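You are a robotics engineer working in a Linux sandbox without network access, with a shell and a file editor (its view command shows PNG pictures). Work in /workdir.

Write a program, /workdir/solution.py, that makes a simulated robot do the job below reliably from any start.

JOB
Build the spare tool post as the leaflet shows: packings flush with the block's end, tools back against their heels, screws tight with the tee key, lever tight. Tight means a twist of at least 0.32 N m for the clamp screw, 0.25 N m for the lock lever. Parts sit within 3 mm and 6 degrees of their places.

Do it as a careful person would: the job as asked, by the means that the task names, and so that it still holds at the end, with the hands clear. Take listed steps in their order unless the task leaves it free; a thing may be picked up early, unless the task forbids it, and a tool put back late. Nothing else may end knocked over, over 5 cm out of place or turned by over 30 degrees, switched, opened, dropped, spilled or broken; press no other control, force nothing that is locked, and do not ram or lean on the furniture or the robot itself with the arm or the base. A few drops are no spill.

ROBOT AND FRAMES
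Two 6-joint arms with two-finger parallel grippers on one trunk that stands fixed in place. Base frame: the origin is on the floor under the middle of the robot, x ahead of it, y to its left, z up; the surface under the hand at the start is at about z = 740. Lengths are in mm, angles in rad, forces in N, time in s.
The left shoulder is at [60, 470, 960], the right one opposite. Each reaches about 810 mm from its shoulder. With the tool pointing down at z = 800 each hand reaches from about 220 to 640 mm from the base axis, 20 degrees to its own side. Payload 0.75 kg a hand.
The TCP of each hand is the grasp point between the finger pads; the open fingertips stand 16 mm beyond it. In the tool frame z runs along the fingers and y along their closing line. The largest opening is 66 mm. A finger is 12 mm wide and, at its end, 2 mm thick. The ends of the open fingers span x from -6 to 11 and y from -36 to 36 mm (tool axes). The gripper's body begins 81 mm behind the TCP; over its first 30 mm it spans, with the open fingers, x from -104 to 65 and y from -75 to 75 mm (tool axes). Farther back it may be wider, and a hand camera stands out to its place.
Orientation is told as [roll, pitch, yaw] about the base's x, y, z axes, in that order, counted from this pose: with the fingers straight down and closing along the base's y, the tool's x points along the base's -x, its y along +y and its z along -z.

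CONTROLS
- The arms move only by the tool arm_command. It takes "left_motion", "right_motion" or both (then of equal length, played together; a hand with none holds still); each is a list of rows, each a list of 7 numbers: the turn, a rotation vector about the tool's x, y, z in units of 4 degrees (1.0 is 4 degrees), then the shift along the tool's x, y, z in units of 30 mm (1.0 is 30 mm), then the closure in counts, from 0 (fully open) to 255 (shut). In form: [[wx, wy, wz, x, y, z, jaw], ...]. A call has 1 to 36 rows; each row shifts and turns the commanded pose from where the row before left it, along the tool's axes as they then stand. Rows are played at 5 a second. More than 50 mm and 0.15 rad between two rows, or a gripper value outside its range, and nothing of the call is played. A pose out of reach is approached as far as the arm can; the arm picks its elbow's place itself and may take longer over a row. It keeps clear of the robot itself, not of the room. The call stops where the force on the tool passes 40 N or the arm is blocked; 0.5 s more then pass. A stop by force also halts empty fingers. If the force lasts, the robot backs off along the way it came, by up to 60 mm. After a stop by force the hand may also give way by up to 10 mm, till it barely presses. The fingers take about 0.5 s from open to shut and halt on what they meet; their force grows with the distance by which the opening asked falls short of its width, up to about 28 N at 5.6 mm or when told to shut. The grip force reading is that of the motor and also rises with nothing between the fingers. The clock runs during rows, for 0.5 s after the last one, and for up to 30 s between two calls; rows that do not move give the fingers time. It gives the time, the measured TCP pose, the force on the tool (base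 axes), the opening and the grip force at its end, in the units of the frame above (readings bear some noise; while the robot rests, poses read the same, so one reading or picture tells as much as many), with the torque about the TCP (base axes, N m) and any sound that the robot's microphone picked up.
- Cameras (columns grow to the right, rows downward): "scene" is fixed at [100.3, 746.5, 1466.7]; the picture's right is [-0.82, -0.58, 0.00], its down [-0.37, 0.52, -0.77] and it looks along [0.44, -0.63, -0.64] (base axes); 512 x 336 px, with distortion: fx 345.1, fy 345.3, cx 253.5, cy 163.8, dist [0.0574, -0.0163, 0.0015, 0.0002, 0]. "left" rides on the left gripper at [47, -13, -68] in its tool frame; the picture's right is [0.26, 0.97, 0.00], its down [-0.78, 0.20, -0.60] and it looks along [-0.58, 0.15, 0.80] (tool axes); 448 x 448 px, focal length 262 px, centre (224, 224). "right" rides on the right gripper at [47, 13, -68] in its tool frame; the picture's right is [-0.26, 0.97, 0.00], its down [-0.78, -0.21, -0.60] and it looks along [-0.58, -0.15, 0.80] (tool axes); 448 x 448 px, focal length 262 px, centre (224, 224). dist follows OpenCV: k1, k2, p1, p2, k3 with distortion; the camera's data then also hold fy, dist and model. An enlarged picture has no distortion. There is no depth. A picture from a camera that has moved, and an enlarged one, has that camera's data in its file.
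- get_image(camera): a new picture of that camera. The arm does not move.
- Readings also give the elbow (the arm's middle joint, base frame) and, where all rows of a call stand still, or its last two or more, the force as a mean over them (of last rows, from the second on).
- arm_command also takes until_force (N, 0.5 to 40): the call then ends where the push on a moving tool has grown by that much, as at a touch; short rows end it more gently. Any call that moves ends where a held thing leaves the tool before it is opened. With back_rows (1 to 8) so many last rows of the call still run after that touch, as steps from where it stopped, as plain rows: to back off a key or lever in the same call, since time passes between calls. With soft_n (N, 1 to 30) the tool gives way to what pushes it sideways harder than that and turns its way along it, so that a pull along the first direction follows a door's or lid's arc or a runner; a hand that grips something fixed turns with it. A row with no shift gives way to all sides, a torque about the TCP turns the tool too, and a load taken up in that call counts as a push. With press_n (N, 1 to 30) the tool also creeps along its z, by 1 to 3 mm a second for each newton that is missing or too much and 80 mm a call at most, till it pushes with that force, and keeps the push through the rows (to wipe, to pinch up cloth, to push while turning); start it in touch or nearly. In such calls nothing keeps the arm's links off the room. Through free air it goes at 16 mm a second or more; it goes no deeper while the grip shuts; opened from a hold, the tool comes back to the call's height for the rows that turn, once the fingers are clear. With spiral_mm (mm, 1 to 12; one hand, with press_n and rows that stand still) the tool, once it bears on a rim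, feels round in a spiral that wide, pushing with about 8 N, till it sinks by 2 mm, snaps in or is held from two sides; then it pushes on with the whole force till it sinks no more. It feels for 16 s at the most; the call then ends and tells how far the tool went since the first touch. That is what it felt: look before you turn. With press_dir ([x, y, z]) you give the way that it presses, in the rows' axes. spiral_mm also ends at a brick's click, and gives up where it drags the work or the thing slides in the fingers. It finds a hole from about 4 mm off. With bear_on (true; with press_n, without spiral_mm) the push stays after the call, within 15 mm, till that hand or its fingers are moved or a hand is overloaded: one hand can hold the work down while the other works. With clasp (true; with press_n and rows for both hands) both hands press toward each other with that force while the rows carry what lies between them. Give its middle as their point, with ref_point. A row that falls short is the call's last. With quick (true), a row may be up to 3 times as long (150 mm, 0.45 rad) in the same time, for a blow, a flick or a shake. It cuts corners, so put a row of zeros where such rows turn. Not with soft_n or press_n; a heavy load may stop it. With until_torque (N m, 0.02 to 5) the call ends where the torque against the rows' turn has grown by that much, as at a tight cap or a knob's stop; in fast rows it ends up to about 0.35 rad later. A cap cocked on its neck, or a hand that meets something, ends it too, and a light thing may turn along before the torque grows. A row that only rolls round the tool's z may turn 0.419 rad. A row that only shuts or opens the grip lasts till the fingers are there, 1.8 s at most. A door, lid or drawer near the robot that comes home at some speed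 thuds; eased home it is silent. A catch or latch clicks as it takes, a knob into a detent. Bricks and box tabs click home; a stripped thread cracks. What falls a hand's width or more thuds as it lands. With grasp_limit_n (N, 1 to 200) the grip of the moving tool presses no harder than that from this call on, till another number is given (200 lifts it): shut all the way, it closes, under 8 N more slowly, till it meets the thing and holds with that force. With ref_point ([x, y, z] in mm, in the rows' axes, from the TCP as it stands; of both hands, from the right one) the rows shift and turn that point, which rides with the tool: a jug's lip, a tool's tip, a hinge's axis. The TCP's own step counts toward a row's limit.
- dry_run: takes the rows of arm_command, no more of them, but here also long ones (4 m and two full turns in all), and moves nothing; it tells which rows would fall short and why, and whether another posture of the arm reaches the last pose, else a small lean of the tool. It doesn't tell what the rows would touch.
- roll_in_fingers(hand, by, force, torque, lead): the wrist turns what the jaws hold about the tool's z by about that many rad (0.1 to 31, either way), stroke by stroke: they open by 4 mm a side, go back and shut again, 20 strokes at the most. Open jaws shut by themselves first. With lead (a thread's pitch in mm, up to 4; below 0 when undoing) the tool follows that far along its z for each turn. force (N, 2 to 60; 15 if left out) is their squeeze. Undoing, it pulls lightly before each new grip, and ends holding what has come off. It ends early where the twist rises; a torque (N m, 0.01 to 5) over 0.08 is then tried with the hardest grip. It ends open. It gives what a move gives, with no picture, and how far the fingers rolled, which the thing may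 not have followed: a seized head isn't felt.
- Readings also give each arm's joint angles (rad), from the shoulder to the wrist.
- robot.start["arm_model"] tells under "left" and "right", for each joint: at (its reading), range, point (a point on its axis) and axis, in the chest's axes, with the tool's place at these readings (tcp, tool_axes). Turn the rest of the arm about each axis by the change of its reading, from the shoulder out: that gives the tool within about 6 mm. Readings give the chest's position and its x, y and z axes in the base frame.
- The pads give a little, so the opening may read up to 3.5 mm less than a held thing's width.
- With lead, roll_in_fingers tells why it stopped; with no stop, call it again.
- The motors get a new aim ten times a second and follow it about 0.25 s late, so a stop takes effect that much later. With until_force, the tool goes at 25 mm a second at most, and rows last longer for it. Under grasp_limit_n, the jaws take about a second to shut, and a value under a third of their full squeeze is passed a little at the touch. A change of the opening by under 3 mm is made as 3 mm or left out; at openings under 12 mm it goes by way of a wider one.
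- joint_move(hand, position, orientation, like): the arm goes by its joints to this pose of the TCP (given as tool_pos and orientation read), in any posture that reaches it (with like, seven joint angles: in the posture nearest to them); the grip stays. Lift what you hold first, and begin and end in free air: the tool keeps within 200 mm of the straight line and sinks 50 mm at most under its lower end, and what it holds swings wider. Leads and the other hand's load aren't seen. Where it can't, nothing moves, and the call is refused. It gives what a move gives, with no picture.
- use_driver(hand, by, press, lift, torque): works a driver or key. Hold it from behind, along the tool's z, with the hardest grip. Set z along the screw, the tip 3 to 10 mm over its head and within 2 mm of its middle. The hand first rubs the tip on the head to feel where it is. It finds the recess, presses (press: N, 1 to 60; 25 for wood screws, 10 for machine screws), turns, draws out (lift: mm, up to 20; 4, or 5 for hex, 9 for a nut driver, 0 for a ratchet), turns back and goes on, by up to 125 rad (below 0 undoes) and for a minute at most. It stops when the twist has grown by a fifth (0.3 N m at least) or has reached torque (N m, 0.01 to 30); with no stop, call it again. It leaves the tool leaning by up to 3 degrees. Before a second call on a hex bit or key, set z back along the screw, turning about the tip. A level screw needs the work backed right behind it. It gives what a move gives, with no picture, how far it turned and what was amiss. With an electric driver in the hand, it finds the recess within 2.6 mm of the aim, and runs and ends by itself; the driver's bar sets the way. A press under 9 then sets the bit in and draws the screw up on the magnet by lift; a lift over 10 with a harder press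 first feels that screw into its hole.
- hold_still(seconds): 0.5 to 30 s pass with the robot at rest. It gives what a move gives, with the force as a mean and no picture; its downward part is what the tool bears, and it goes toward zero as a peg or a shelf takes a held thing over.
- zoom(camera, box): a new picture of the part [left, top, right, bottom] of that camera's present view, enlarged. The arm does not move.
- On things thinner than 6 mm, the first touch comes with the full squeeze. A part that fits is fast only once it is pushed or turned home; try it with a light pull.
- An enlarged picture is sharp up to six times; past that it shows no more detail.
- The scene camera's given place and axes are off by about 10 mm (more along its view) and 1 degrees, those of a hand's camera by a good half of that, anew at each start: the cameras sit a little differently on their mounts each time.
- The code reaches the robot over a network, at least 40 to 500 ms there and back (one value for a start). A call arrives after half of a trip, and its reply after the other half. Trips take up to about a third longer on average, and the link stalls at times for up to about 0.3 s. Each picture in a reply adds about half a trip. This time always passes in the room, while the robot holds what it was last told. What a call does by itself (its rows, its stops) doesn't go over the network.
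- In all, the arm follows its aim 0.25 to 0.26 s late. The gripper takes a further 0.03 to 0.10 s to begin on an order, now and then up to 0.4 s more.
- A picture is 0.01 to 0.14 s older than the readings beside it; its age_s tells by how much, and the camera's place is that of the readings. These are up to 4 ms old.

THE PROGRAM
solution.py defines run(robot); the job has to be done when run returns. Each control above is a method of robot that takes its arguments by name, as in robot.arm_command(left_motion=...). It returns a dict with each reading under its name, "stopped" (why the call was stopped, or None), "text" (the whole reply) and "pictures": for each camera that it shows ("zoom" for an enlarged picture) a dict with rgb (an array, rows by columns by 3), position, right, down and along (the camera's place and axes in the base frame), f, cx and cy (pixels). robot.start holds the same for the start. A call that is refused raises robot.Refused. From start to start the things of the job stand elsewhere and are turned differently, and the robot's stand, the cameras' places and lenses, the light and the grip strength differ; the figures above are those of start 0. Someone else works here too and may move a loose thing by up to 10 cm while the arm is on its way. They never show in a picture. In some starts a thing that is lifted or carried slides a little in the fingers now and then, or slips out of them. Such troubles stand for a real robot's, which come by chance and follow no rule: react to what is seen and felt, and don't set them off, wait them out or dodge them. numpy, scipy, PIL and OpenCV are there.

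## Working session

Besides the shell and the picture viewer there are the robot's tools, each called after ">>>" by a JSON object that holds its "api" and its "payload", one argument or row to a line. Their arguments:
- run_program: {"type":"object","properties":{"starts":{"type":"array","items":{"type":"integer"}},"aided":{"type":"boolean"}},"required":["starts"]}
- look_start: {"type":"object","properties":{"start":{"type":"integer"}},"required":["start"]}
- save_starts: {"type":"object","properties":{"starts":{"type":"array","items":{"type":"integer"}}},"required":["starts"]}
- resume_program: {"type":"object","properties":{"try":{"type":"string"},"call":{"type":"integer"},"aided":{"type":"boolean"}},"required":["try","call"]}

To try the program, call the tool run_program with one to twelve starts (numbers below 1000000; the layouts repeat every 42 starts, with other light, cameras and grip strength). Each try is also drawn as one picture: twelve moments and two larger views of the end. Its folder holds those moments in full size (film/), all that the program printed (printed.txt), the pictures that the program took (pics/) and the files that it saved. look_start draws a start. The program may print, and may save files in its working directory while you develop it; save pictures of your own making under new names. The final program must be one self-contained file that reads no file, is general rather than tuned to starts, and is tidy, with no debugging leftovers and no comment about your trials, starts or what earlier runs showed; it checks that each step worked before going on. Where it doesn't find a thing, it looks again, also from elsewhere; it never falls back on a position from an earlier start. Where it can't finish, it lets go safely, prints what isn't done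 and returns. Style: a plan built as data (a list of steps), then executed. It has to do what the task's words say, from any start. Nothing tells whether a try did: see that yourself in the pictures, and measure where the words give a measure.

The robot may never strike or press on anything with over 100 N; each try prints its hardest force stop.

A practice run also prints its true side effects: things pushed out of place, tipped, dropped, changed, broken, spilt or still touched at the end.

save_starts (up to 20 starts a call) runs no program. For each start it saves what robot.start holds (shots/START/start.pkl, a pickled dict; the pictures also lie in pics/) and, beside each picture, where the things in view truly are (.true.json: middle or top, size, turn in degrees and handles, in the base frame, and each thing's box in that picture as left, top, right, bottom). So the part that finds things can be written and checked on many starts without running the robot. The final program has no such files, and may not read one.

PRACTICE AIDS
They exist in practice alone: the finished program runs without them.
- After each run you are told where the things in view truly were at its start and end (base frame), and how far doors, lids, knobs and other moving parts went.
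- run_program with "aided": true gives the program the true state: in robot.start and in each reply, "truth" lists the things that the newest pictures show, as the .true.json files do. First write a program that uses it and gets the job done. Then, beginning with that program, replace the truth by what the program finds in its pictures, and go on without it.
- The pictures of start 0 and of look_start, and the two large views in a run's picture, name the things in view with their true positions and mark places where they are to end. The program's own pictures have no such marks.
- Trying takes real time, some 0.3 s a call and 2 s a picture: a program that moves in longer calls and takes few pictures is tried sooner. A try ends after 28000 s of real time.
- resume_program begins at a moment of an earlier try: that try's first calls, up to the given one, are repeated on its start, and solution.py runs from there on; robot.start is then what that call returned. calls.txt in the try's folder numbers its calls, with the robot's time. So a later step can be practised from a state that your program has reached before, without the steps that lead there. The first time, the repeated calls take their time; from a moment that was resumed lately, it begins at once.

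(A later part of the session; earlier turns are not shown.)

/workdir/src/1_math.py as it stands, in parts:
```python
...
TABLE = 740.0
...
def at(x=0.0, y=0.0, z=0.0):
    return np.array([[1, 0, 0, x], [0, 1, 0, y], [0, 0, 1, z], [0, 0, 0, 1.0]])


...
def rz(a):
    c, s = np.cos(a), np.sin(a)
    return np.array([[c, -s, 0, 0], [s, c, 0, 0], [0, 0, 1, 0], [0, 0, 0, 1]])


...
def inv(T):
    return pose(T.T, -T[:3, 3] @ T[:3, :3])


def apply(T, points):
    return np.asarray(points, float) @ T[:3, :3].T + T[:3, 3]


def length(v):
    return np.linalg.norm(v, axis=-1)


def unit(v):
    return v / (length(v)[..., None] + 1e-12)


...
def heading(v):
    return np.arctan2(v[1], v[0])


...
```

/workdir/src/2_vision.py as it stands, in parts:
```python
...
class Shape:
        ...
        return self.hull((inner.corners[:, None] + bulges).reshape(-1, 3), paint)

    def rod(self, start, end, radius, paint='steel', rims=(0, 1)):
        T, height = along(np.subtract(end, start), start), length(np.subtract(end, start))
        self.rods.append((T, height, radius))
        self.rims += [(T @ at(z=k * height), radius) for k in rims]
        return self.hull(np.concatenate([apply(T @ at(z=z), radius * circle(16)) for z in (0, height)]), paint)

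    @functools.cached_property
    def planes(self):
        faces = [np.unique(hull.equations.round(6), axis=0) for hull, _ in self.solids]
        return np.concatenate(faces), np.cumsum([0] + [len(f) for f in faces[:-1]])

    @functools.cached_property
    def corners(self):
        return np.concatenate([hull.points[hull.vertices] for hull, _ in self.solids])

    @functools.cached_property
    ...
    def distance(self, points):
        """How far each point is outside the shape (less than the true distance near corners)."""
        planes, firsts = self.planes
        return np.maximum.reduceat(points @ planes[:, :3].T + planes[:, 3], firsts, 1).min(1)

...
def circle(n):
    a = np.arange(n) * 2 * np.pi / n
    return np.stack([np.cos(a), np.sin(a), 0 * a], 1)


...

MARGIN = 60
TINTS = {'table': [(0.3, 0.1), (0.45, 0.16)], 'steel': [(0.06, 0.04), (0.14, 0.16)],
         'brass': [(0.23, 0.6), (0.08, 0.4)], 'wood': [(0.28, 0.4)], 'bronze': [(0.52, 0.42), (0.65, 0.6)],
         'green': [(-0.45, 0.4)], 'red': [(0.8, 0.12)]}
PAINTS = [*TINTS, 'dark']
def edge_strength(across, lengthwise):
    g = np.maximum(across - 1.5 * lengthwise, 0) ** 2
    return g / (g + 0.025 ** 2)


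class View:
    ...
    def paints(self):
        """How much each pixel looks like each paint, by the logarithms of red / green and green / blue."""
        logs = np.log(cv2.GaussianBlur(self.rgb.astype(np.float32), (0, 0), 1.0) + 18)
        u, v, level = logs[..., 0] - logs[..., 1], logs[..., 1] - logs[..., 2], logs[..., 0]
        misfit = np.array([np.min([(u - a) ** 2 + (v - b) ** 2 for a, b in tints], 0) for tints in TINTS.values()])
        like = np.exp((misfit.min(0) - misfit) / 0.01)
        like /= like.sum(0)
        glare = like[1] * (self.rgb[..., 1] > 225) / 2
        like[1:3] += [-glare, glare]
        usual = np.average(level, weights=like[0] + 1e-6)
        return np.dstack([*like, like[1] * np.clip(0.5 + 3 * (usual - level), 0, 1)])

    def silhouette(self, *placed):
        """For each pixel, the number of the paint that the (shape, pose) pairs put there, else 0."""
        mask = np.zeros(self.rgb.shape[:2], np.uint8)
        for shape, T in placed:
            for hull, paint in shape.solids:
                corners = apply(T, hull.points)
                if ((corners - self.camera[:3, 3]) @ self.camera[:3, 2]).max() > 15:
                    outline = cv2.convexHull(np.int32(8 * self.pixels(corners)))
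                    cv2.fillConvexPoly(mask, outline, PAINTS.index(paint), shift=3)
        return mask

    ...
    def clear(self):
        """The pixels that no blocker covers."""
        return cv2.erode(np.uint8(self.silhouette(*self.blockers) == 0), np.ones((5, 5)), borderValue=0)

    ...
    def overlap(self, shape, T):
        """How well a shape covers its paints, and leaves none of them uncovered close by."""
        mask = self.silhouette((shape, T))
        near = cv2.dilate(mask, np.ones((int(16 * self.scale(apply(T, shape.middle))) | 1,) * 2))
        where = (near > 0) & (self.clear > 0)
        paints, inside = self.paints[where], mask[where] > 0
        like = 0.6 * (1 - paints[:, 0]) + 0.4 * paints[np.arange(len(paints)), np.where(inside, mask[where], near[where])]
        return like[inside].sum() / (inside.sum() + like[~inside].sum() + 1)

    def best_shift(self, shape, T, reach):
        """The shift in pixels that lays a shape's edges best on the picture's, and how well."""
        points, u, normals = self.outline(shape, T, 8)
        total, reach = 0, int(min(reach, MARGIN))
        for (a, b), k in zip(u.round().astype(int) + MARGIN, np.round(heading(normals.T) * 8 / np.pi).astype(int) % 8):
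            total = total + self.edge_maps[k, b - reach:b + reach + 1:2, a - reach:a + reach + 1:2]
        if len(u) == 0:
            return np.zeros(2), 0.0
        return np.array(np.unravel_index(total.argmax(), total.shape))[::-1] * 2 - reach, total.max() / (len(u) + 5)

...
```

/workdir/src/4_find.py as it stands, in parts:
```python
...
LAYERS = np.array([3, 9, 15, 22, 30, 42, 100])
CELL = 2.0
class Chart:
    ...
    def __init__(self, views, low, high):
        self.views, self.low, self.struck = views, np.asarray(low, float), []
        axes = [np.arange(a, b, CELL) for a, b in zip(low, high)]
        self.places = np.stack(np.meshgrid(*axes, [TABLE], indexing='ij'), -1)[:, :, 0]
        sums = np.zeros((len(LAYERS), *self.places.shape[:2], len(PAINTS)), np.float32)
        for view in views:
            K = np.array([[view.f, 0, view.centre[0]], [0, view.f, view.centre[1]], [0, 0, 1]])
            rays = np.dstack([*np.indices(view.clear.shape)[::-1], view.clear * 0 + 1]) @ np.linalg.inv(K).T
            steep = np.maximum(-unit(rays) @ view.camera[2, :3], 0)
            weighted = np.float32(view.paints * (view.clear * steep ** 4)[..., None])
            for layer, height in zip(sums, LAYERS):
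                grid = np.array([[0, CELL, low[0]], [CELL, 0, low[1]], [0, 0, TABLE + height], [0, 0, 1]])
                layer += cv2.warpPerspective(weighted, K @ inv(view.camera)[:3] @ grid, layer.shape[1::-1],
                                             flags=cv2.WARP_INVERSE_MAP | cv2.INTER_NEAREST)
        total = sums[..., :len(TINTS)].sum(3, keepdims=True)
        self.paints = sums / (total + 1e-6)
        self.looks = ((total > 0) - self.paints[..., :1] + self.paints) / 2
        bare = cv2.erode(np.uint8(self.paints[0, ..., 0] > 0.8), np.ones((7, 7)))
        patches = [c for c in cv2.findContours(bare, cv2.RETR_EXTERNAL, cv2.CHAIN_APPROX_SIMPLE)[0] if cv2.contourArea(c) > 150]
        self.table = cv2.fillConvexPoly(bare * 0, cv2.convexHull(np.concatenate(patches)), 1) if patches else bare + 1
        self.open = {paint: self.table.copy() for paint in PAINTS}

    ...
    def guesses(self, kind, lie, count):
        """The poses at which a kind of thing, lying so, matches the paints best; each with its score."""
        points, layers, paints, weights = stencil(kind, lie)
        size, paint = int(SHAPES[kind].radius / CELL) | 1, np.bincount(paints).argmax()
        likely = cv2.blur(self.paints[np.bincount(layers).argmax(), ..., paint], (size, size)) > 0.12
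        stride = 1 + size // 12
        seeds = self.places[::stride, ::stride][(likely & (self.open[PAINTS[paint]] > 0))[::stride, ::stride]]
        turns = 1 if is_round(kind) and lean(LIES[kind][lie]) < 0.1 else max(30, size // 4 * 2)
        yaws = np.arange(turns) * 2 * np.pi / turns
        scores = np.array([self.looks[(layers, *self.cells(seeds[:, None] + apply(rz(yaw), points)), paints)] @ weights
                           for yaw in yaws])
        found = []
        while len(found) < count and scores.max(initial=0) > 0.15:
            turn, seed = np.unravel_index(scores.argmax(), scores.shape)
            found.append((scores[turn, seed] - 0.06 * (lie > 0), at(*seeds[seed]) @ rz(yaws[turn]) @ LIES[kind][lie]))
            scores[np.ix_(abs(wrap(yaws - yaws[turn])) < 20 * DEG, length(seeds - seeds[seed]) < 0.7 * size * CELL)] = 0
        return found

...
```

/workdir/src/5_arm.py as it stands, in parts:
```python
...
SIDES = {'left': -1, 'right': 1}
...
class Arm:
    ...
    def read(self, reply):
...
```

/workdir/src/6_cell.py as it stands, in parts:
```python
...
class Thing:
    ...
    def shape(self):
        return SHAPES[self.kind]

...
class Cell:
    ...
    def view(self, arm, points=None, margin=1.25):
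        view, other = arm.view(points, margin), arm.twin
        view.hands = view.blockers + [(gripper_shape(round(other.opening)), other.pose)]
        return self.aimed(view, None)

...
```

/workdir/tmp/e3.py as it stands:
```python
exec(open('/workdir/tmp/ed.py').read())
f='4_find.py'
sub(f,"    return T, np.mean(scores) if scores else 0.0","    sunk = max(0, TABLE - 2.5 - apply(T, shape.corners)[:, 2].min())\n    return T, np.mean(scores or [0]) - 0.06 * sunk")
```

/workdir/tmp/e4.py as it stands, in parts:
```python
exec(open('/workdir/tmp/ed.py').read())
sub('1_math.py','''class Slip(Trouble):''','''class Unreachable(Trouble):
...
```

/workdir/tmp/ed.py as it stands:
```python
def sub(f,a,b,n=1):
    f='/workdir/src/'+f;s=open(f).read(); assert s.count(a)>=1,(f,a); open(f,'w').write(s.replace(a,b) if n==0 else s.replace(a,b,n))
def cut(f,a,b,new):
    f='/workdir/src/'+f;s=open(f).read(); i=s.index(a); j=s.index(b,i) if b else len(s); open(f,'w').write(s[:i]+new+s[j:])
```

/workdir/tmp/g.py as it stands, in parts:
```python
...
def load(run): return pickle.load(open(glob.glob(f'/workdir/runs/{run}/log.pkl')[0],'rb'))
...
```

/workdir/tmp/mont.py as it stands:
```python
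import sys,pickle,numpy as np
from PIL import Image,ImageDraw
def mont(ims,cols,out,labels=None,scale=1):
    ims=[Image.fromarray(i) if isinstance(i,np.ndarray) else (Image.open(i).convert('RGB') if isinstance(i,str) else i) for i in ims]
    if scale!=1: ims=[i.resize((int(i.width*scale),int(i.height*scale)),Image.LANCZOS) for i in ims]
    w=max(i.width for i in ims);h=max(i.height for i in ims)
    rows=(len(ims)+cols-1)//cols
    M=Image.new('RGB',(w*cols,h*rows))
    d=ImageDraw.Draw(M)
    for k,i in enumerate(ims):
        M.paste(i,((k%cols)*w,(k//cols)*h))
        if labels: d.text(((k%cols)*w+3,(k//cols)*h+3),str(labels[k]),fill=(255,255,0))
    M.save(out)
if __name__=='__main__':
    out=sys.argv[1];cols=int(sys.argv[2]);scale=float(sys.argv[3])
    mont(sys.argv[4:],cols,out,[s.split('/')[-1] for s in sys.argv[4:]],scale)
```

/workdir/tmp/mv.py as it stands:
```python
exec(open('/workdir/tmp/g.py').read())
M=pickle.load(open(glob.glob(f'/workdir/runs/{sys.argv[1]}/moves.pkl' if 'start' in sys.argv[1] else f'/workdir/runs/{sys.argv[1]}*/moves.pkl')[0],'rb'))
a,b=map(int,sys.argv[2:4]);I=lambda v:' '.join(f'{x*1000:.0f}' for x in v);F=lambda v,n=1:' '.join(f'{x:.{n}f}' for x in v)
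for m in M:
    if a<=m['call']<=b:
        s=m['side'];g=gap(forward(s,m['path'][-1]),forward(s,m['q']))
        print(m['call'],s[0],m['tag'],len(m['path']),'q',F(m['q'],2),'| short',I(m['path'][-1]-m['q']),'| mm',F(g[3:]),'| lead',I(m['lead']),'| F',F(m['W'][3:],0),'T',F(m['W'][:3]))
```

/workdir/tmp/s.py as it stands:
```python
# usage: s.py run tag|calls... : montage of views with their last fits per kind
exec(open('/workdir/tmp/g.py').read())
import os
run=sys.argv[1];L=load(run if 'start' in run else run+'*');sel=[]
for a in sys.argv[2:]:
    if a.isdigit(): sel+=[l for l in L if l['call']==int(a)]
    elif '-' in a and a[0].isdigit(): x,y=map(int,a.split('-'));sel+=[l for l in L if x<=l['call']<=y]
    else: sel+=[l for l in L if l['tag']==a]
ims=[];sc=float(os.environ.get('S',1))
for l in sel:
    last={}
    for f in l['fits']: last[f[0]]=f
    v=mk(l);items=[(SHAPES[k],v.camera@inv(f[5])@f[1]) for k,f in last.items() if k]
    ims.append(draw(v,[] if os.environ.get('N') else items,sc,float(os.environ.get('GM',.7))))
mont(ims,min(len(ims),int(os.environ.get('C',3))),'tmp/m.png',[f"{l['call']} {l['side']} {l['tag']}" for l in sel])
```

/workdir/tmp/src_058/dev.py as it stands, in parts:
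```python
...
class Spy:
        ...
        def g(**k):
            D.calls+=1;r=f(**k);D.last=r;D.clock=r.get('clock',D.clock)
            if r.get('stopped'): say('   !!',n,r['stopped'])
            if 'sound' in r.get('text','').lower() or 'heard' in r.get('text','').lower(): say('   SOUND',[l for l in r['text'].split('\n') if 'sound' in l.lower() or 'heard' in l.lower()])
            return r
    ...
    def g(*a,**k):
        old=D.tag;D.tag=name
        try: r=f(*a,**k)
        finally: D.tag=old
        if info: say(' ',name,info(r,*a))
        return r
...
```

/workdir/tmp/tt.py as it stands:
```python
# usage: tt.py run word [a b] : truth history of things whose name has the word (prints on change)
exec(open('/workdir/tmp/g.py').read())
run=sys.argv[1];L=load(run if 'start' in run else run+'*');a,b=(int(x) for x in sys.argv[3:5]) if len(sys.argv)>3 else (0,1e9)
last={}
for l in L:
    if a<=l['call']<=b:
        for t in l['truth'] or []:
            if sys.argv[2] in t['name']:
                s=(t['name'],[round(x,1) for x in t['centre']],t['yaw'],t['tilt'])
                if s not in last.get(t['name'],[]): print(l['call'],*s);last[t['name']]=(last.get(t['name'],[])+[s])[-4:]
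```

```bash
cd /workdir; for d in runs/0[45]* runs/06*; do [ -f $d/log.txt ] && n=$(grep -c -E "left the tool|not in the fingers" $d/log.txt) && t=$(grep -c " take " $d/log.txt) && [ $n -gt 0 ] && echo $d takes $t slips $n: $(grep -E "Slip: the" $d/log.txt | sed 's/.*Slip: //' | cut -c1-40 | tr '\n' ';'); done; ./L 061_start42 1700 1760
```

```text
runs/052_start0 takes 1 slips 3: the left arm was stopped: stopped in row;
runs/053_start0 takes 1 slips 1:
runs/058_start0 takes 4 slips 4:
runs/058_start10 takes 14 slips 5: the key is not in the fingers;
runs/058_start11 takes 16 slips 1:
runs/058_start2 takes 9 slips 7: the left arm was stopped: stopped in row;the tool is not in the fingers;
runs/058_start7 takes 16 slips 7:
runs/060_start10 takes 8 slips 8: the lever is not in the fingers;the lever is not in the fingers;the lever is not in the fingers;the lever is not in the fingers;
runs/061_start42 takes 21 slips 9: the left arm was stopped: stopped in row;the lever is not in the fingers;
runs/061_start50 takes 11 slips 5: the left arm was stopped: stopped in row;the packing is not in the fingers;
runs/061_start54 takes 20 slips 15: the right arm was stopped: stopped in ro;the lever is not in the fingers;the right arm was stopped: stopped in ro;the lever is not in the fingers;the right arm was stopped: stopped in ro;the lever is not in the fingers;
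runs/061_start58 takes 14 slips 2:
/workdir/runs/061_start42
1703 4767s inspect lever True [614.8 -277.2 754.0 | -90.5 7.8 -17.5] (rot [-0.67 -0.97 -1.26] mm [1.3 0.8 -1.09])
1710 4792s take lever right skew 0 moved (rot [-1.08 -0.64 0.41] mm [-0.48 0.38 0.]) opening 29.0 of 30.0 tilt 49 score 0.62
1716 4810s set_down [350.1 -30.0 754.8 | -90.0 9.0 30.0]
1721 4827s inspect lever True [352.3 -30.9 753.9 | -90.8 8.4 32.2] (rot [-0.39 -0.95 2.37] mm [2.2 -0.9 -0.96])
1730 4851s !! arm_command stopped in row 8 (left hand): the held thing left the tool
1730 4851s SOUND ['heard: thud']
   TB follow,send Slip: the left arm was stopped: stopped in row 8 (left hand): the held thing left the tool; the commanded pose
   TB put_on_lever,start_thread,fetch,take,glide,follow,check_hold Slip: the lever is not in the fingers
1739 4874s inspect lever False [354.0 -32.4 754.3 | -91.4 8.4 34.0] (rot [0. 0. 0.] mm [0. 0. 0.])
```

```bash
cd /workdir; python tmp/tt.py 061_start42 lever 1600 1800; python tmp/mv.py 061_start42 1715 1735; sed -n '1724,1732p' runs/061_start42/calls.txt; python tmp/s.py 061_start42 1700-1735
```

```text
1612 lock lever [650.0, -264.0, 751.0] -16.0 90
1712 lock lever [367.0, 5.0, 777.0] 24.0 88
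1719 lock lever [367.0, 3.0, 751.0] 34.0 90
1737 lock lever [261.0, 228.0, 15.0] -170.0 169
1716 r set_down 6 q 0.65 0.65 1.82 1.43 0.76 -2.77 | short 2 -8 8 -3 -10 6 | mm -0.6 -1.2 0.4 | lead -1 -2 -2 -6 6 6 | F 3 2 -2 T 0.0 0.1 0.2
1717 r inspect 22 q 0.14 -0.18 1.90 0.05 1.40 0.02 | short -1 12 -11 5 4 -7 | mm 2.5 1.2 -0.2 | lead -1 -2 -2 -6 6 6 | F -0 0 -1 T 0.0 0.1 0.0
1718 l inspect 13 q 0.99 0.78 0.89 0.02 1.44 -0.58 | short -2 14 -28 6 20 -3 | mm 0.7 -1.4 0.4 | lead 1 15 -20 -12 9 15 | F 1 -1 0 T -0.1 -0.0 0.0
1720 l inspect 11 q 1.00 0.79 0.88 0.02 1.45 0.63 | short -3 10 -30 5 15 -12 | mm 2.5 -2.4 3.4 | lead 1 18 -20 -11 12 15 | F -6 8 -3 T -0.2 -0.1 -0.0
1722 l take 10 q 0.85 0.71 1.52 0.77 0.66 -0.59 | short -5 -11 -1 -4 -3 8 | mm 4.8 0.2 6.3 | lead 1 20 -20 -10 15 12 | F -2 2 -2 T -0.1 -0.1 0.1
1725 l take 5 q 0.88 0.80 1.46 0.81 0.59 -0.59 | short -1 -10 1 -18 -2 18 | mm 2.3 0.4 4.4 | lead -1 17 -20 -11 14 14 | F -0 -1 -1 T 0.0 -0.1 0.1
1726 l take 1 q 0.88 0.79 1.46 0.80 0.59 -0.58 | short -1 -2 0 -6 1 9 | mm 0.6 0.5 0.6 | lead -1 15 -20 -14 14 17 | F -0 2 -0 T -0.1 -0.1 0.1
1727 l take 1 q 0.89 0.81 1.44 0.80 0.58 -0.58 | short 1 -2 7 -5 -3 10 | mm -0.9 1.6 -1.1 | lead -1 14 -20 -15 14 19 | F 1 -2 -1 T -0.1 -0.1 0.1
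1728 l take 1 q 0.89 0.81 1.44 0.80 0.59 -0.57 | short -0 0 0 -7 -3 15 | mm 0.9 0.7 -0.7 | lead -1 14 -18 -16 13 20 | F -0 -0 0 T 0.0 -0.1 0.0
1731 l take 6 q 0.89 0.71 1.42 0.70 0.69 -0.46 | short -0 6 21 20 -31 -15 | mm -0.0 2.3 -8.5 | lead -1 14 -18 -18 12 20 | F -5 6 -0 T -0.1 -0.1 0.2
1734 l  19 q 0.15 -0.17 1.89 0.01 1.40 0.05 | short 3 -10 12 17 -12 -15 | mm -1.8 -4.0 -0.6 | lead -1 14 -18 -18 12 20 | F -3 -0 -2 T 0.1 0.2 -0.0
1735 r  1 q 0.14 -0.18 1.90 0.05 1.40 0.01 | short 0 7 -7 5 1 -5 | mm 1.7 1.4 -0.1 | lead -1 1 -5 -5 7 5 | F 2 -1 2 T -0.1 0.2 0.0
1724 4836.9 s arm_command
1725 4839.8 s arm_command
1726 4842.0 s arm_command
1727 4844.2 s arm_command
1728 4846.4 s arm_command
1729 4848.1 s arm_command
1730 4851.2 s arm_command
1731 4852.7 s joint_move
1732 4854.2 s arm_command
```

View /workdir/tmp/m.png

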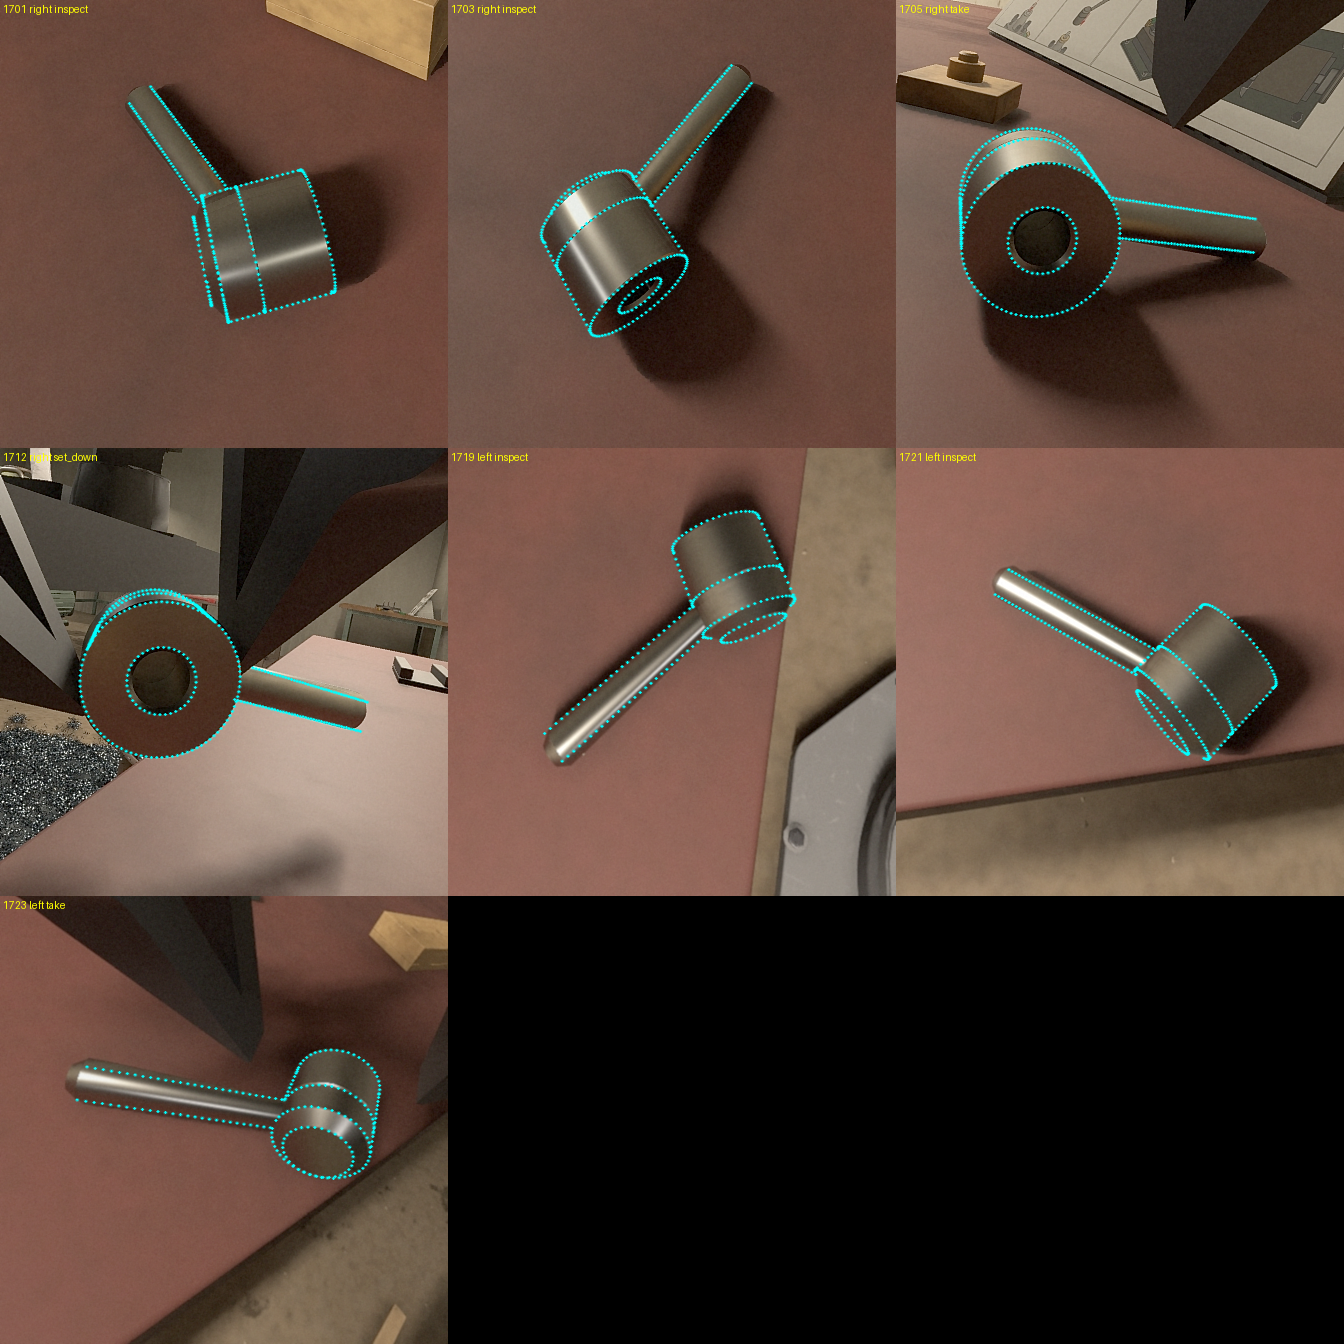

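```bash
cd /workdir; python tmp/mv.py 061_start42 1366 1667 | grep " l " | awk 'NR%9==0' | cut -c1-170
```

```text
1375 l  2 q 0.83 0.70 1.07 -0.70 0.78 1.11 | short 1 16 -22 6 2 -21 | mm 1.9 -3.5 -2.2 | lead 0 20 -20 -9 20 9 | F -8 10 -6 T -0.1 -0.3 -0.1
1384 l  1 q 0.66 0.60 1.25 0.16 0.41 -0.10 | short 4 3 -1 -26 3 -8 | mm -0.7 -0.6 -2.0 | lead 0 20 -20 -9 20 9 | F 6 -4 1 T 0.0 -0.3 0.8
1397 l  5 q 0.76 0.70 1.07 -0.20 0.52 0.32 | short 4 10 -17 -4 16 9 | mm -0.2 -1.9 -2.0 | lead 1 20 -20 -11 20 11 | F 9 -8 5 T 0.3 0.2 0.1
1406 l  16 q 0.60 0.79 0.88 0.61 0.82 -0.82 | short 6 -7 -22 -11 -7 22 | mm 1.7 -4.3 13.7 | lead 1 20 -20 -11 20 11 | F 10 -7 -1 T 0.2 0.2 -0.0
1423 l  1 q 0.64 0.75 0.92 0.48 0.78 -0.65 | short -1 6 -14 3 -7 -0 | mm 3.1 -1.5 2.8 | lead 5 20 -20 -20 16 20 | F 3 -1 -1 T 0.0 0.0 -0.0
1434 l  1 q 0.64 0.77 0.89 0.49 0.78 -0.65 | short 0 4 -18 -11 3 12 | mm 2.5 -0.7 4.0 | lead 5 20 -20 -15 17 19 | F 5 -2 1 T -0.2 -0.3 0.1
1445 l  1 q 0.65 0.77 0.90 0.48 0.77 -0.63 | short -6 1 -22 -6 4 -2 | mm 5.5 1.6 8.1 | lead 3 20 -20 -18 18 20 | F 0 -1 -2 T -0.2 -0.1 0.1
1454 l  2 q 0.64 0.75 0.90 0.47 0.78 -0.63 | short 0 16 -28 -2 3 7 | mm 3.4 -2.7 0.5 | lead 3 20 -20 -18 18 20 | F -10 6 -4 T -0.1 -0.1 0.1
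1465 l  1 q 0.58 0.81 0.89 0.73 0.85 -1.00 | short -0 8 -23 -4 -12 12 | mm 5.5 -1.7 4.4 | lead 3 20 -20 -20 18 20 | F -0 1 -2 T 0.0 0.1 -0.1
1482 l  1 q 0.62 0.70 1.08 0.74 0.59 -0.90 | short -0 1 -9 -20 -5 29 | mm 3.1 0.8 2.4 | lead 3 20 -20 -20 16 20 | F 7 -5 2 T 0.1 0.1 -0.1
1493 l  1 q 0.62 0.70 1.09 0.77 0.57 -0.93 | short 0 0 -10 -16 4 27 | mm 1.2 -0.2 2.8 | lead 2 20 -20 -20 12 20 | F 7 -5 1 T 0.0 -0.1 0.1
1504 l  1 q 0.61 0.69 1.10 0.80 0.56 -0.94 | short 0 1 -6 -14 1 16 | mm 1.0 0.2 1.3 | lead 2 20 -20 -20 8 20 | F 7 -6 1 T 0.0 0.1 -0.0
1514 l  30 q 0.91 0.79 0.90 -0.84 0.85 1.20 | short -3 21 -49 37 23 -54 | mm 2.2 -2.2 0.2 | lead 2 20 -20 -20 10 20 | F 6 -8 0 T 0.1 0.1 0.1
1526 l  2 q 0.87 0.73 1.03 -0.74 0.68 1.08 | short 0 21 -38 26 22 -47 | mm 1.8 -2.6 -2.0 | lead 1 20 -20 -17 13 17 | F -5 5 -3 T -0.1 -0.3 0.2
1567 l  5 q 0.95 0.88 1.27 -1.40 0.73 -1.21 | short -7 -5 -6 35 -7 -49 | mm 2.1 1.9 1.3 | lead 4 19 -20 -15 16 19 | F 1 -1 -1 T -0.0 0.1 0.0
1576 l  1 q 0.94 0.89 1.25 -1.40 0.72 -1.21 | short -0 0 -2 4 -1 -20 | mm 0.2 -0.5 0.4 | lead -1 18 -20 12 10 -8 | F 4 -5 -2 T -0.0 0.1 0.1
1620 l take 1 q 0.89 0.94 1.34 1.50 0.50 -1.90 | short -1 3 -9 -48 -6 56 | mm 1.7 1.3 -2.2 | lead 1 15 -20 8 5 -8 | F 0 0 -1 T 0.1 -0.1 0.2
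1639 l take 1 q 0.89 0.93 1.35 1.53 0.49 -1.94 | short -3 0 0 -25 -1 39 | mm 1.1 2.4 -2.0 | lead -1 12 -20 -13 -1 13 | F 3 -3 -1 T -0.0 0.1 -0.2
1649 l  12 q 0.54 0.73 1.16 0.97 0.71 -1.31 | short 0 4 -11 -5 5 17 | mm 0.9 -1.0 1.2 | lead -2 12 -20 -20 -2 20 | F 6 -5 -1 T 0.1 0.1 -0.1
```

```bash
cd /workdir; cat > tmp/lead.py <<'EOF'
exec(open('/workdir/tmp/g.py').read())
for run in sys.argv[1:]:
    M=pickle.load(open(glob.glob(f'/workdir/runs/{run}/moves.pkl')[0],'rb'))
    for side in SIDES:
        m=[x for x in M if x['side']==side]
        print(run,side,' '.join(f"{m[k]['call']}:{np.max([abs(x['lead']).max() for x in m[k:k+25]])*1000:.0f}/{np.median([length(x['lead']) for x in m[k:k+25]])*1000:.0f}" for k in range(0,len(m),25)))
EOF
python tmp/lead.py 061_start42 061_start53 061_start54 061_start58 061_start44; grep -n "!!" runs/061_start42/log.txt | cut -c1-200
```

```text
061_start42 left 3:4/4 84:18/16 128:7/9 175:9/11 219:10/11 258:7/10 301:13/13 342:16/13 383:9/9 428:7/9 472:7/8 535:10/5 580:8/6 768:20/30 813:19/27 852:17/25 902:20/27 940:20/30 1249:20/28 1324:20/31 1353:20/37 1381:20/38 1415:20/41 1447:20/44 1482:20/42 1511:20/39 1572:20/30 1642:20/37 1731:20/6 1810:7/5 1912:7/5 2010:6/7
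061_start42 right 6:6/3 193:6/4 492:8/9 636:9/9 682:5/4 725:4/4 810:11/7 995:15/20 1032:15/19 1073:16/21 1122:13/16 1166:11/16 1217:12/14 1294:14/11 1532:12/9 1596:9/11 1677:7/9 1757:20/22 1841:20/25 1937:20/28 2035:20/28
061_start53 left 3:3/2 86:4/3 133:5/4 178:4/2 226:6/7 289:9/9 329:8/5 376:15/16 415:11/14 462:11/13 503:11/13 593:10/14 640:16/14 817:20/20 860:20/18 945:19/21 1228:12/17 1314:12/15 1362:10/16
061_start53 right 6:5/4 165:5/4 436:5/4 568:7/9 671:7/9 710:8/10 754:12/16 864:10/11 951:10/8 996:8/9 1051:10/13 1086:11/15 1115:19/23 1144:19/18 1175:13/17 1201:10/12 1282:7/8 1334:9/12
061_start54 left 3:7/5 86:9/9 134:9/12 177:10/11 221:11/12 264:11/10 306:11/13 350:20/13 395:20/19 486:20/21 524:20/25 568:19/22 735:18/23 777:15/24 825:13/18 878:10/13 1392:13/11 1421:18/18 1450:9/14 1481:11/14 1510:7/9 1620:20/18 1736:12/15 1767:17/15
061_start54 right 6:3/3 184:7/5 422:7/4 489:15/12 622:13/16 676:13/17 724:20/29 911:20/21 947:15/21 996:13/19 1038:10/13 1078:13/15 1118:11/12 1161:13/12 1207:15/16 1250:14/15 1295:20/15 1358:20/20 1527:20/24 1556:20/24 1581:20/24 1662:20/25 1705:17/19 1786:12/6 1833:5/7
061_start58 left 3:4/3 86:9/9 132:11/13 181:14/15 223:9/11 270:7/7 314:8/9 363:9/10 423:8/10 472:10/11 551:10/11 614:11/12 658:9/9 875:12/15 924:15/15 1000:16/19 1094:15/17 1188:16/16 1282:16/20
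061_start58 right 6:5/4 154:12/9 434:20/19 549:17/18 673:17/17 706:19/15 747:19/25 786:18/25 834:6/3 1013:7/7 1107:9/7 1201:5/7 1295:7/9
061_start44 left 3:4/3 86:7/6 134:6/8 183:7/6 228:11/8 267:9/11 312:7/7 355:7/7 402:9/10 459:10/11
061_start44 right 6:6/4 137:5/5 412:8/8
143: 540  1447s    !! arm_command stopped in row 6 (left hand): the held thing left the tool; the commanded pose is now the measured one
164: 662  1827s    !! arm_command stopped in row 6 (right hand): the held thing left the tool; the commanded pose is now the measured one
165: 675  1869s    !! arm_command stopped in row 6 (right hand): the held thing left the tool; the commanded pose is now the measured one
169: 701  1951s    !! arm_command stopped in row 6 (right hand): the held thing left the tool; the commanded pose is now the measured one
512:1730  4851s    !! arm_command stopped in row 8 (left hand): the held thing left the tool; the commanded pose is now the measured one
```

```bash
cd /workdir; for r in 058_start0 058_start10 058_start11 058_start2 058_start7 061_start50 061_start58; do echo == $r; ./L $r | grep -B2 -A2 -E "left the tool" | grep -v "^--" | cut -c1-150 | head -14; done 2>&1 | head -90
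```

```text
== 058_start0
== 058_start10
 846 1915s ran 0.66 ([476.0, 49.0, 845.0], 9.0, 0) (86.0, 0, [[-11.5, 21.2], [13.6, -22.1], [5.5, 21.4], [-2.5, -22.2]])
 846 1915s strokes left 25 140 [0.63 0.79 1.04 0.51 1.14 1.46]
 862 1952s !! arm_command stopped in row 8 (left hand): the held thing left the tool
 871 1981s ran -0.01 ([476.0, 49.0, 844.0], 147.0, 0) (86.0, 0, [[-11.5, 21.2], [13.6, -22.1], [5.5, 21.4], [-2.5, -22.2]])
 871 1981s ##### run screw 4 down
 960 2205s ran 0.68 ([472.0, 7.0, 845.0], 118.0, 0) (86.0, 0, [[-12.5, 21.2], [13.6, -22.1], [5.6, 20.4], [-3.5, -22.3]])
 960 2205s strokes right 30 120 [0.73 0.88 0.92 0.43 1.07 -0.31]
 976 2247s !! arm_command stopped in row 7 (right hand): the held thing left the tool
 984 2268s !! arm_command stopped in row 6 (right hand): the held thing left the tool
 990 2279s ran -0.12 ([473.0, 8.0, 844.0], -43.0, 0) (87.0, 0, [[-12.1, 21.4], [13.1, -21.3], [4.9, 21.3], [-2.9, -21.2]])
 990 2279s ##### check packing 1
== 058_start11
== 058_start2
 414 910s inspect tool True [511.2 352.7 740.0 | 0.5 -0.3 -134.3] (rot [-0.5 -0.07 -0.2] mm [0.6 1.44 0.41])
 429 940s take tool left skew 0 moved (rot [0.8 0.73 0.05] mm [-0.65 0.56 -1.41]) opening 11.1 of 12 tilt 8 score 0.89
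 430 945s !! arm_command stopped in row 18 (left hand): the held thing left the tool
   TB follow,send Slip: the left arm was stopped: stopped in row 18 (left hand): the held thing left the tool; the commanded pos
   TB follow,check_hold Slip: the tool is not in the fingers
 438 963s inspect tool False [510.6 353.2 738.6 | -0.6 -0.2 -134.3] (rot [0. 0. 0.] mm [0. 0. 0.])
== 058_start7
== 061_start50
 489 1070s off packing 0 [1.46 -0.31 -0.84] (-90.0, 0, [[-12.0, 21.0], [13.0, -22.0]])
 489 1070s off packing 0 [1.46 -0.31 -0.84] (-90.0, 0, [[-12.0, 21.0], [13.0, -22.0]])
 500 1094s !! arm_command stopped in row 4 (left hand): the held thing left the tool
   TB follow,send Slip: the left arm was stopped: stopped in row 4 (left hand): the held thing left the tool; the commanded pose
   TB put_in_slot,put_in_slot,set_right,shift,glide,follow,check_hold Slip: the packing is not in the fingers
 510 1115s off packing 0 [1.61 0.91 1.4] (-90.0, 0, [[-11.0, 22.0], [13.0, -22.0]])
== 061_start58
 639 1559s ran 0.66 ([395.0, 101.0, 845.0], -57.0, 0) (-87.0, 0, [[-11.9, 21.7], [13.9, -20.8], [5.1, 20.8]])
 639 1559s strokes left 20 140 [0.79 0.39 1.72 0.09 0.7 -0.38]
 651 1597s !! arm_command stopped in row 8 (left hand): the held thing left the tool
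 664 1629s ran -0.27 ([395.0, 101.0, 844.0], -126.0, 0) (-88.0, 0, [[-11.3, 21.4], [14.3, -20.5], [4.7, 20.8]])
 664 1629s ##### run screw 2 down
 799 1968s ran 0.22 ([396.0, 58.0, 845.0], 132.0, 0) (-91.0, 0, [[-12.4, 20.8], [13.4, -20.8], [4.6, 22.1]])
 799 1968s strokes right 20 140 [0.98 0.83 0.94 0.03 1.05 0.35]
 812 2006s !! arm_command stopped in row 9 (right hand): the held thing left the tool
 819 2025s ran -0.17 ([398.0, 59.0, 844.0], -44.0, 0) (-86.0, 0, [[-11.6, 20.9], [13.5, -22.0], [5.5, 20.7]])
 819 2025s ##### run screw 3 down
```

```bash
cd /workdir; python tmp/tt.py 058_start2 "lathe tool" 400 470; python tmp/mv.py 058_start2 428 432; ./L 058_start10 | grep -B8 -A6 "key is not in" | cut -c1-170; ./L 061_start53 | grep -E "TB|#####|take|inspect.*False" | cut -c1-170
```

```text
408 green lathe tool [499.0, 500.0, 746.0] 163.0 0
408 green lathe tool [510.0, 351.0, 746.0] 136.0 0
436 green lathe tool [500.0, 284.0, 746.0] -13.0 90
429 l take 6 q 0.12 0.71 1.34 0.16 1.18 0.89 | short 0 2 8 2 -6 -2 | mm -1.7 -0.2 -2.9 | lead 2 16 -2 1 -2 1 | F 4 1 -1 T 0.1 0.1 -0.0
430 l  36 q 0.43 0.64 1.41 0.04 1.09 -0.59 | short 349 -73 73 -99 -83 -1699 | mm -86.3 -128.4 17.0 | lead 2 16 -2 1 -2 1 | F 4 -1 0 T 0.1 0.2 0.0
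1053 2402s spans [114.59 95.]
1057 2409s inspect key True [545.3 -312.8 745.2 | -0.1 -0.1 72.9] (rot [-0.2 -0.59 0.21] mm [1.37 -0.27 -0.84])
   TB take,close_on Trouble: the key is not where it was
1063 2425s spans [114.59 95.]
1067 2432s inspect key True [544.5 -312.7 745.2 | 0.3 -0.1 72.8] (rot [0.13 0.43 -0.12] mm [-0.8 0.07 -0.])
   TB take,close_on Trouble: the key is not where it was
1073 2449s spans [114.59 95.]
1077 2457s inspect key True [544.4 -312.6 745.6 | 0.3 -0.1 72.8] (rot [0.01 -0.01 0.03] mm [-0.12 0.1 0.38])
   TB take,close_on,check_hold Slip: the key is not in the fingers
1094 2494s real 3003 cpu 156
 0 0s ##### calibrate the arms on the slide
 44 105s ##### find the parts
 74 156s ##### bring the parts within reach
 74 156s ##### put the sleeve on
 85 213s take sleeve left skew 0 moved (rot [-0.03 0.44 -0.03] mm [-0.71 0.58 0.76]) opening 17.1 of 18 tilt 53 score 0.63
 103 247s ##### put the ring on
 117 280s take ring left skew 0 moved (rot [0.05 -0.66 -0.46] mm [0.06 1.26 0.93]) opening 53.3 of 54 tilt 22 score 0.82
 148 338s ##### put the block on
 162 367s take block left skew 0 moved (rot [-0.88 -0.08 0.] mm [-0. -0.83 0.35]) opening 51.9 of 52 tilt 38 score 0.78
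 197 428s ##### put packing 1 in
 208 458s take packing left skew 0 moved (rot [0.21 0.22 0.22] mm [-0.1 0.33 -0.02]) opening 11.2 of 12 tilt 23 score 0.90
 233 510s ##### put packing 2 in
   TB put_in_slot,slide_in,fetch,take,close_on Trouble: the packing is not where it was
 247 551s inspect packing False [236.3 391.7 741.1 | -0.1 0.1 -103.2] (rot [0. 0. 0.] mm [0. 0. 0.])
 291 652s take packing left skew 0 moved (rot [-0.15 0.87 0.02] mm [1.1 0.59 -0.57]) opening 11.2 of 12 tilt 46 score 0.89
 314 707s take packing left skew 0 moved (rot [-0.31 -0.28 -0.22] mm [-0.55 -0.24 0.54]) opening 10.9 of 12 tilt 30 score 0.91
 383 824s ##### put tool 1 in
 404 870s take tool left skew 0 moved (rot [-1.22 -0.55 -0.19] mm [1.32 0.05 -1.26]) opening 11.2 of 12 tilt 31 score 0.77
 435 926s ##### put tool 2 in
 454 960s take tool left skew 0 moved (rot [0.88 0.65 -0.19] mm [-0.39 -0.26 -1.19]) opening 11.6 of 12 tilt 22 score 0.80
 529 1096s ##### run screw 1 down
 542 1141s take screw right skew 28 moved (rot [0.57 0.13 1.51] mm [0.72 -0.52 1.13]) opening 13.4 of 13 tilt 38 score 0.49
   TB put_in_screw,start_thread,fetch,set_down,find_in_hand Trouble: the screw is not seen in the fingers
 563 1190s take screw right skew 0 moved (rot [0.12 -0.66 -1.3] mm [0.15 0.68 0.2]) opening 12.0 of 13 tilt 29 score 0.55
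 648 1410s ##### run screw 2 down
 660 1437s take screw right skew 0 moved (rot [-0.05 -0.02 -0.33] mm [-0.09 0.29 -0.04]) opening 11.6 of 13 tilt 17 score 0.52
 765 1701s ##### run screw 3 down
 782 1740s take screw right skew 14 moved (rot [-0.98 -0.1 0.31] mm [-0.07 -0.34 1.89]) opening 11.6 of 13 tilt 23 score 0.63
 801 1794s take screw left skew 0 moved (rot [0.02 -0.31 -0.9] mm [0.1 1.41 0.48]) opening 11.8 of 13 tilt 23 score 0.57
 895 2039s ##### run screw 4 down
 899 2049s inspect screw False [406.7 -448.0 743.4 | -3.8 -83.0 -116.3] (rot [0. 0. 0.] mm [0. 0. 0.])
 943 2146s take screw right skew 0 moved (rot [0.47 -0.55 1.37] mm [0.44 -0.58 0.66]) opening 11.8 of 13 tilt 17 score 0.58
1032 2378s ##### check slot 1
1036 2386s ##### check slot 2
1039 2389s ##### look at the socket of screw 1
1042 2397s ##### look at the socket of screw 2
1044 2400s ##### look at the socket of screw 3
1046 2402s ##### look at the socket of screw 4
1048 2404s ##### tighten screw 1
1060 2432s take key right skew 0 moved (rot [-0.24 1.42 -0.29] mm [-3.45 1.61 0.07]) opening 12.9 of 14 tilt 44 score 0.59
1088 2494s ##### tighten screw 2
1114 2548s ##### tighten screw 3
1148 2619s ##### tighten screw 4
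1185 2693s ##### put the key back
1215 2758s ##### square the block
1236 2799s ##### put the collar on
1251 2836s take collar left skew 0 moved (rot [0.72 -1. -0.04] mm [-0.13 1.1 0.37]) opening 23.1 of 24 tilt 37 score 0.75
1269 2866s ##### put the washer on
1280 2895s take washer right skew 0 moved (rot [0.14 -0.29 0.02] mm [-0.67 0.54 -0.01]) opening 26.7 of 28 tilt 37 score 0.79
1300 2934s ##### run the lever down
1311 2962s take lever right skew 0 moved (rot [0.58 0.89 -0.2] mm [0.23 1.37 -0.02]) opening 29.4 of 30.0 tilt 32 score 0.61
1361 3074s ##### tighten the lever
1389 3132s ##### take the hands away
```

```bash
cd /workdir; cat > tmp/e1.py <<'EOF'
exec(open('/workdir/tmp/ed.py').read())
cut('2_vision.py','    @functools.cached_property\n    def edge_maps','    @functools.cached_property\n    def paints','''    def edge_map(self, direction, low, high):
        """How near each pixel of a box is to an edge with a normal, given in eighths of a half turn."""
        (a, b), (c, d), (x, y, _) = np.maximum(low, 0), high, circle(16)[direction]
        gx, gy = self.gx[b:d, a:c], self.gy[b:d, a:c]
        g = np.float32(edge_strength(length(gx * x + gy * y), length(gy * x - gx * y)))
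        g = cv2.GaussianBlur(cv2.dilate(g, np.ones((3, 3))), (0, 0), 1.5)
        return np.pad(g, ((b - low[1], d - b - g.shape[0]), (a - low[0], c - a - g.shape[1])))

''')
cut('2_vision.py','        total, reach = 0, int(min(reach, MARGIN))','        if len(u) == 0:','''        total, reach, directions = 0, int(min(reach, 60)), np.round(heading(normals.T) * 8 / np.pi).astype(int) % 8
        for direction in set(directions):
            pixels = u[directions == direction].round().astype(int)
            near = self.edge_map(direction, pixels.min(0) - reach - 4, pixels.max(0) + reach + 5)
            for a, b in pixels - pixels.min(0) + 4:
                total = total + near[b:b + 2 * reach + 1:2, a:a + 2 * reach + 1:2]
''')
sub('2_vision.py','MARGIN = 60\n','')
sub('2_vision.py',"np.clip(0.5 + 3 * (usual - level), 0, 1)])","np.clip(0.5 + 3 * (usual - level), 0, 1)]).astype(np.float16)")
sub('2_vision.py',"paints, inside = self.paints[where], mask[where] > 0","paints, inside = np.float32(self.paints[where]), mask[where] > 0")
sub('2_vision.py','''        planes, firsts = self.planes
        return np.maximum.reduceat(points @ planes[:, :3].T + planes[:, 3], firsts, 1).min(1)''','''        planes, firsts = self.planes
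        return np.maximum.reduceat(points @ planes[:, :3].T + planes[:, 3], firsts, 1).min(1)''')
cut('4_find.py','        sums = np.zeros((len(LAYERS)','        bare = cv2.erode','''        self.paints, self.looks = np.zeros((2, len(LAYERS), *self.places.shape[:2], len(PAINTS)), np.float16)
        for k, height in enumerate(LAYERS):
            grid = np.array([[0, CELL, low[0]], [CELL, 0, low[1]], [0, 0, TABLE + height], [0, 0, 1]])
            sums = sum(view.paints_on(grid, self.places.shape[1::-1]) for view in views)
            total = sums[..., :len(TINTS)].sum(2, keepdims=True)
            self.paints[k] = paints = sums / (total + 1e-6)
            self.looks[k] = ((total > 0) - paints[..., :1] + paints) / 2
''')
sub('2_vision.py','    def silhouette(self','''    def paints_on(self, grid, size):
        """The paints seen on a level grid, weighted by how steeply each is looked at."""
        K = np.array([[self.f, 0, self.centre[0]], [0, self.f, self.centre[1]], [0, 0, 1]])
        rays = np.dstack([*np.indices(self.clear.shape)[::-1], self.clear * 0 + 1]) @ np.linalg.inv(K).T
        weights = np.float32(self.clear * np.maximum(-unit(rays) @ self.camera[2, :3], 0) ** 4)
        return cv2.warpPerspective(self.paints * weights[..., None], K @ inv(self.camera)[:3] @ grid, size,
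                                   flags=cv2.WARP_INVERSE_MAP | cv2.INTER_NEAREST)

    def silhouette(self''')
sub('4_find.py',"likely = cv2.blur(self.paints[np.bincount(layers).argmax(), ..., paint], (size, size)) > 0.12","likely = cv2.blur(np.float32(self.paints[np.bincount(layers).argmax(), ..., paint]), (size, size)) > 0.12")
sub('4_find.py','''        scores = np.array([self.looks[(layers, *self.cells(seeds[:, None] + apply(rz(yaw), points)), paints)] @ weights
                           for yaw in yaws])
''','''        scores = np.zeros((turns, len(seeds)))
        for k, first in itertools.product(range(turns), range(0, len(seeds), 1000)):
            cells = self.cells(seeds[first:first + 1000, None] + apply(rz(yaws[k]), points))
            scores[k, first:first + 1000] = self.looks[(layers, *cells, paints)] @ weights
''')
EOF
python tmp/e1.py; python tmp/mem.py 061_start53; cat tmp/det2.py
```

```text
imports (104.203125, 104.0859375)
14 loaded (189.47265625, 190.2109375)
views (196.703125, 196.56640625)
chart (308.71484375, 333.1484375) 3.155618667602539
leaflet (310.59765625, 333.1484375) 3.6
screw block (310.59765625, 333.1484375) 3.9
key block (310.6015625, 333.1484375) 4.2
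peg (310.6015625, 333.1484375) 4.4
block (310.6015625, 333.1484375) 6.1
rest (310.6015625, 333.1484375) 7.5
ring (310.6015625, 333.1484375) 8.5
key (310.6015625, 333.1484375) 9.0
tool (310.6015625, 333.1484375) 10.0
lever (310.6015625, 333.1484375) 13.6
packing (310.6015625, 333.1484375) 15.2
sleeve (310.6015625, 333.1484375) 15.4
collar (311.7734375, 333.1484375) 18.5
washer (311.7734375, 333.1484375) 18.7
screw (311.7734375, 333.1484375) 23.2
exec(open('/workdir/tmp/col.py').read().split("if __name__")[0])
import time
n=2;run=f'017_start{n}';Tr=truths(run);t0=time.time()
stud=pickle.load(open(f'runs/{run}/state_survey.pkl','rb'))['things'][0]['pose']
V=[mk(l) for l in load(run) if l['tag']=='survey']
for v in V: v.blockers.append((SHAPES['slide'],stud))
ch=Chart(V,stud[:2,3]+[-260,-620],stud[:2,3]+[400,620]);print(time.time()-t0)
for k in('key block','leaflet','screw'):
    print(k,[(t['centre'],t['yaw']) for t in Tr if t['kind']==k])
    for s,T in ch.guesses(k,0,10): print('  ',round(s,2),P(T))
C=np.array([(90,30,30),(200,200,220),(255,255,0),(255,0,255),(255,120,0),(0,255,0),(255,0,0)])
mont([np.uint8(ch.paints[l]@C)[::-1,::-1].copy() for l in (0,1,4,6)],2,'tmp/m.png',scale=1.4)
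```

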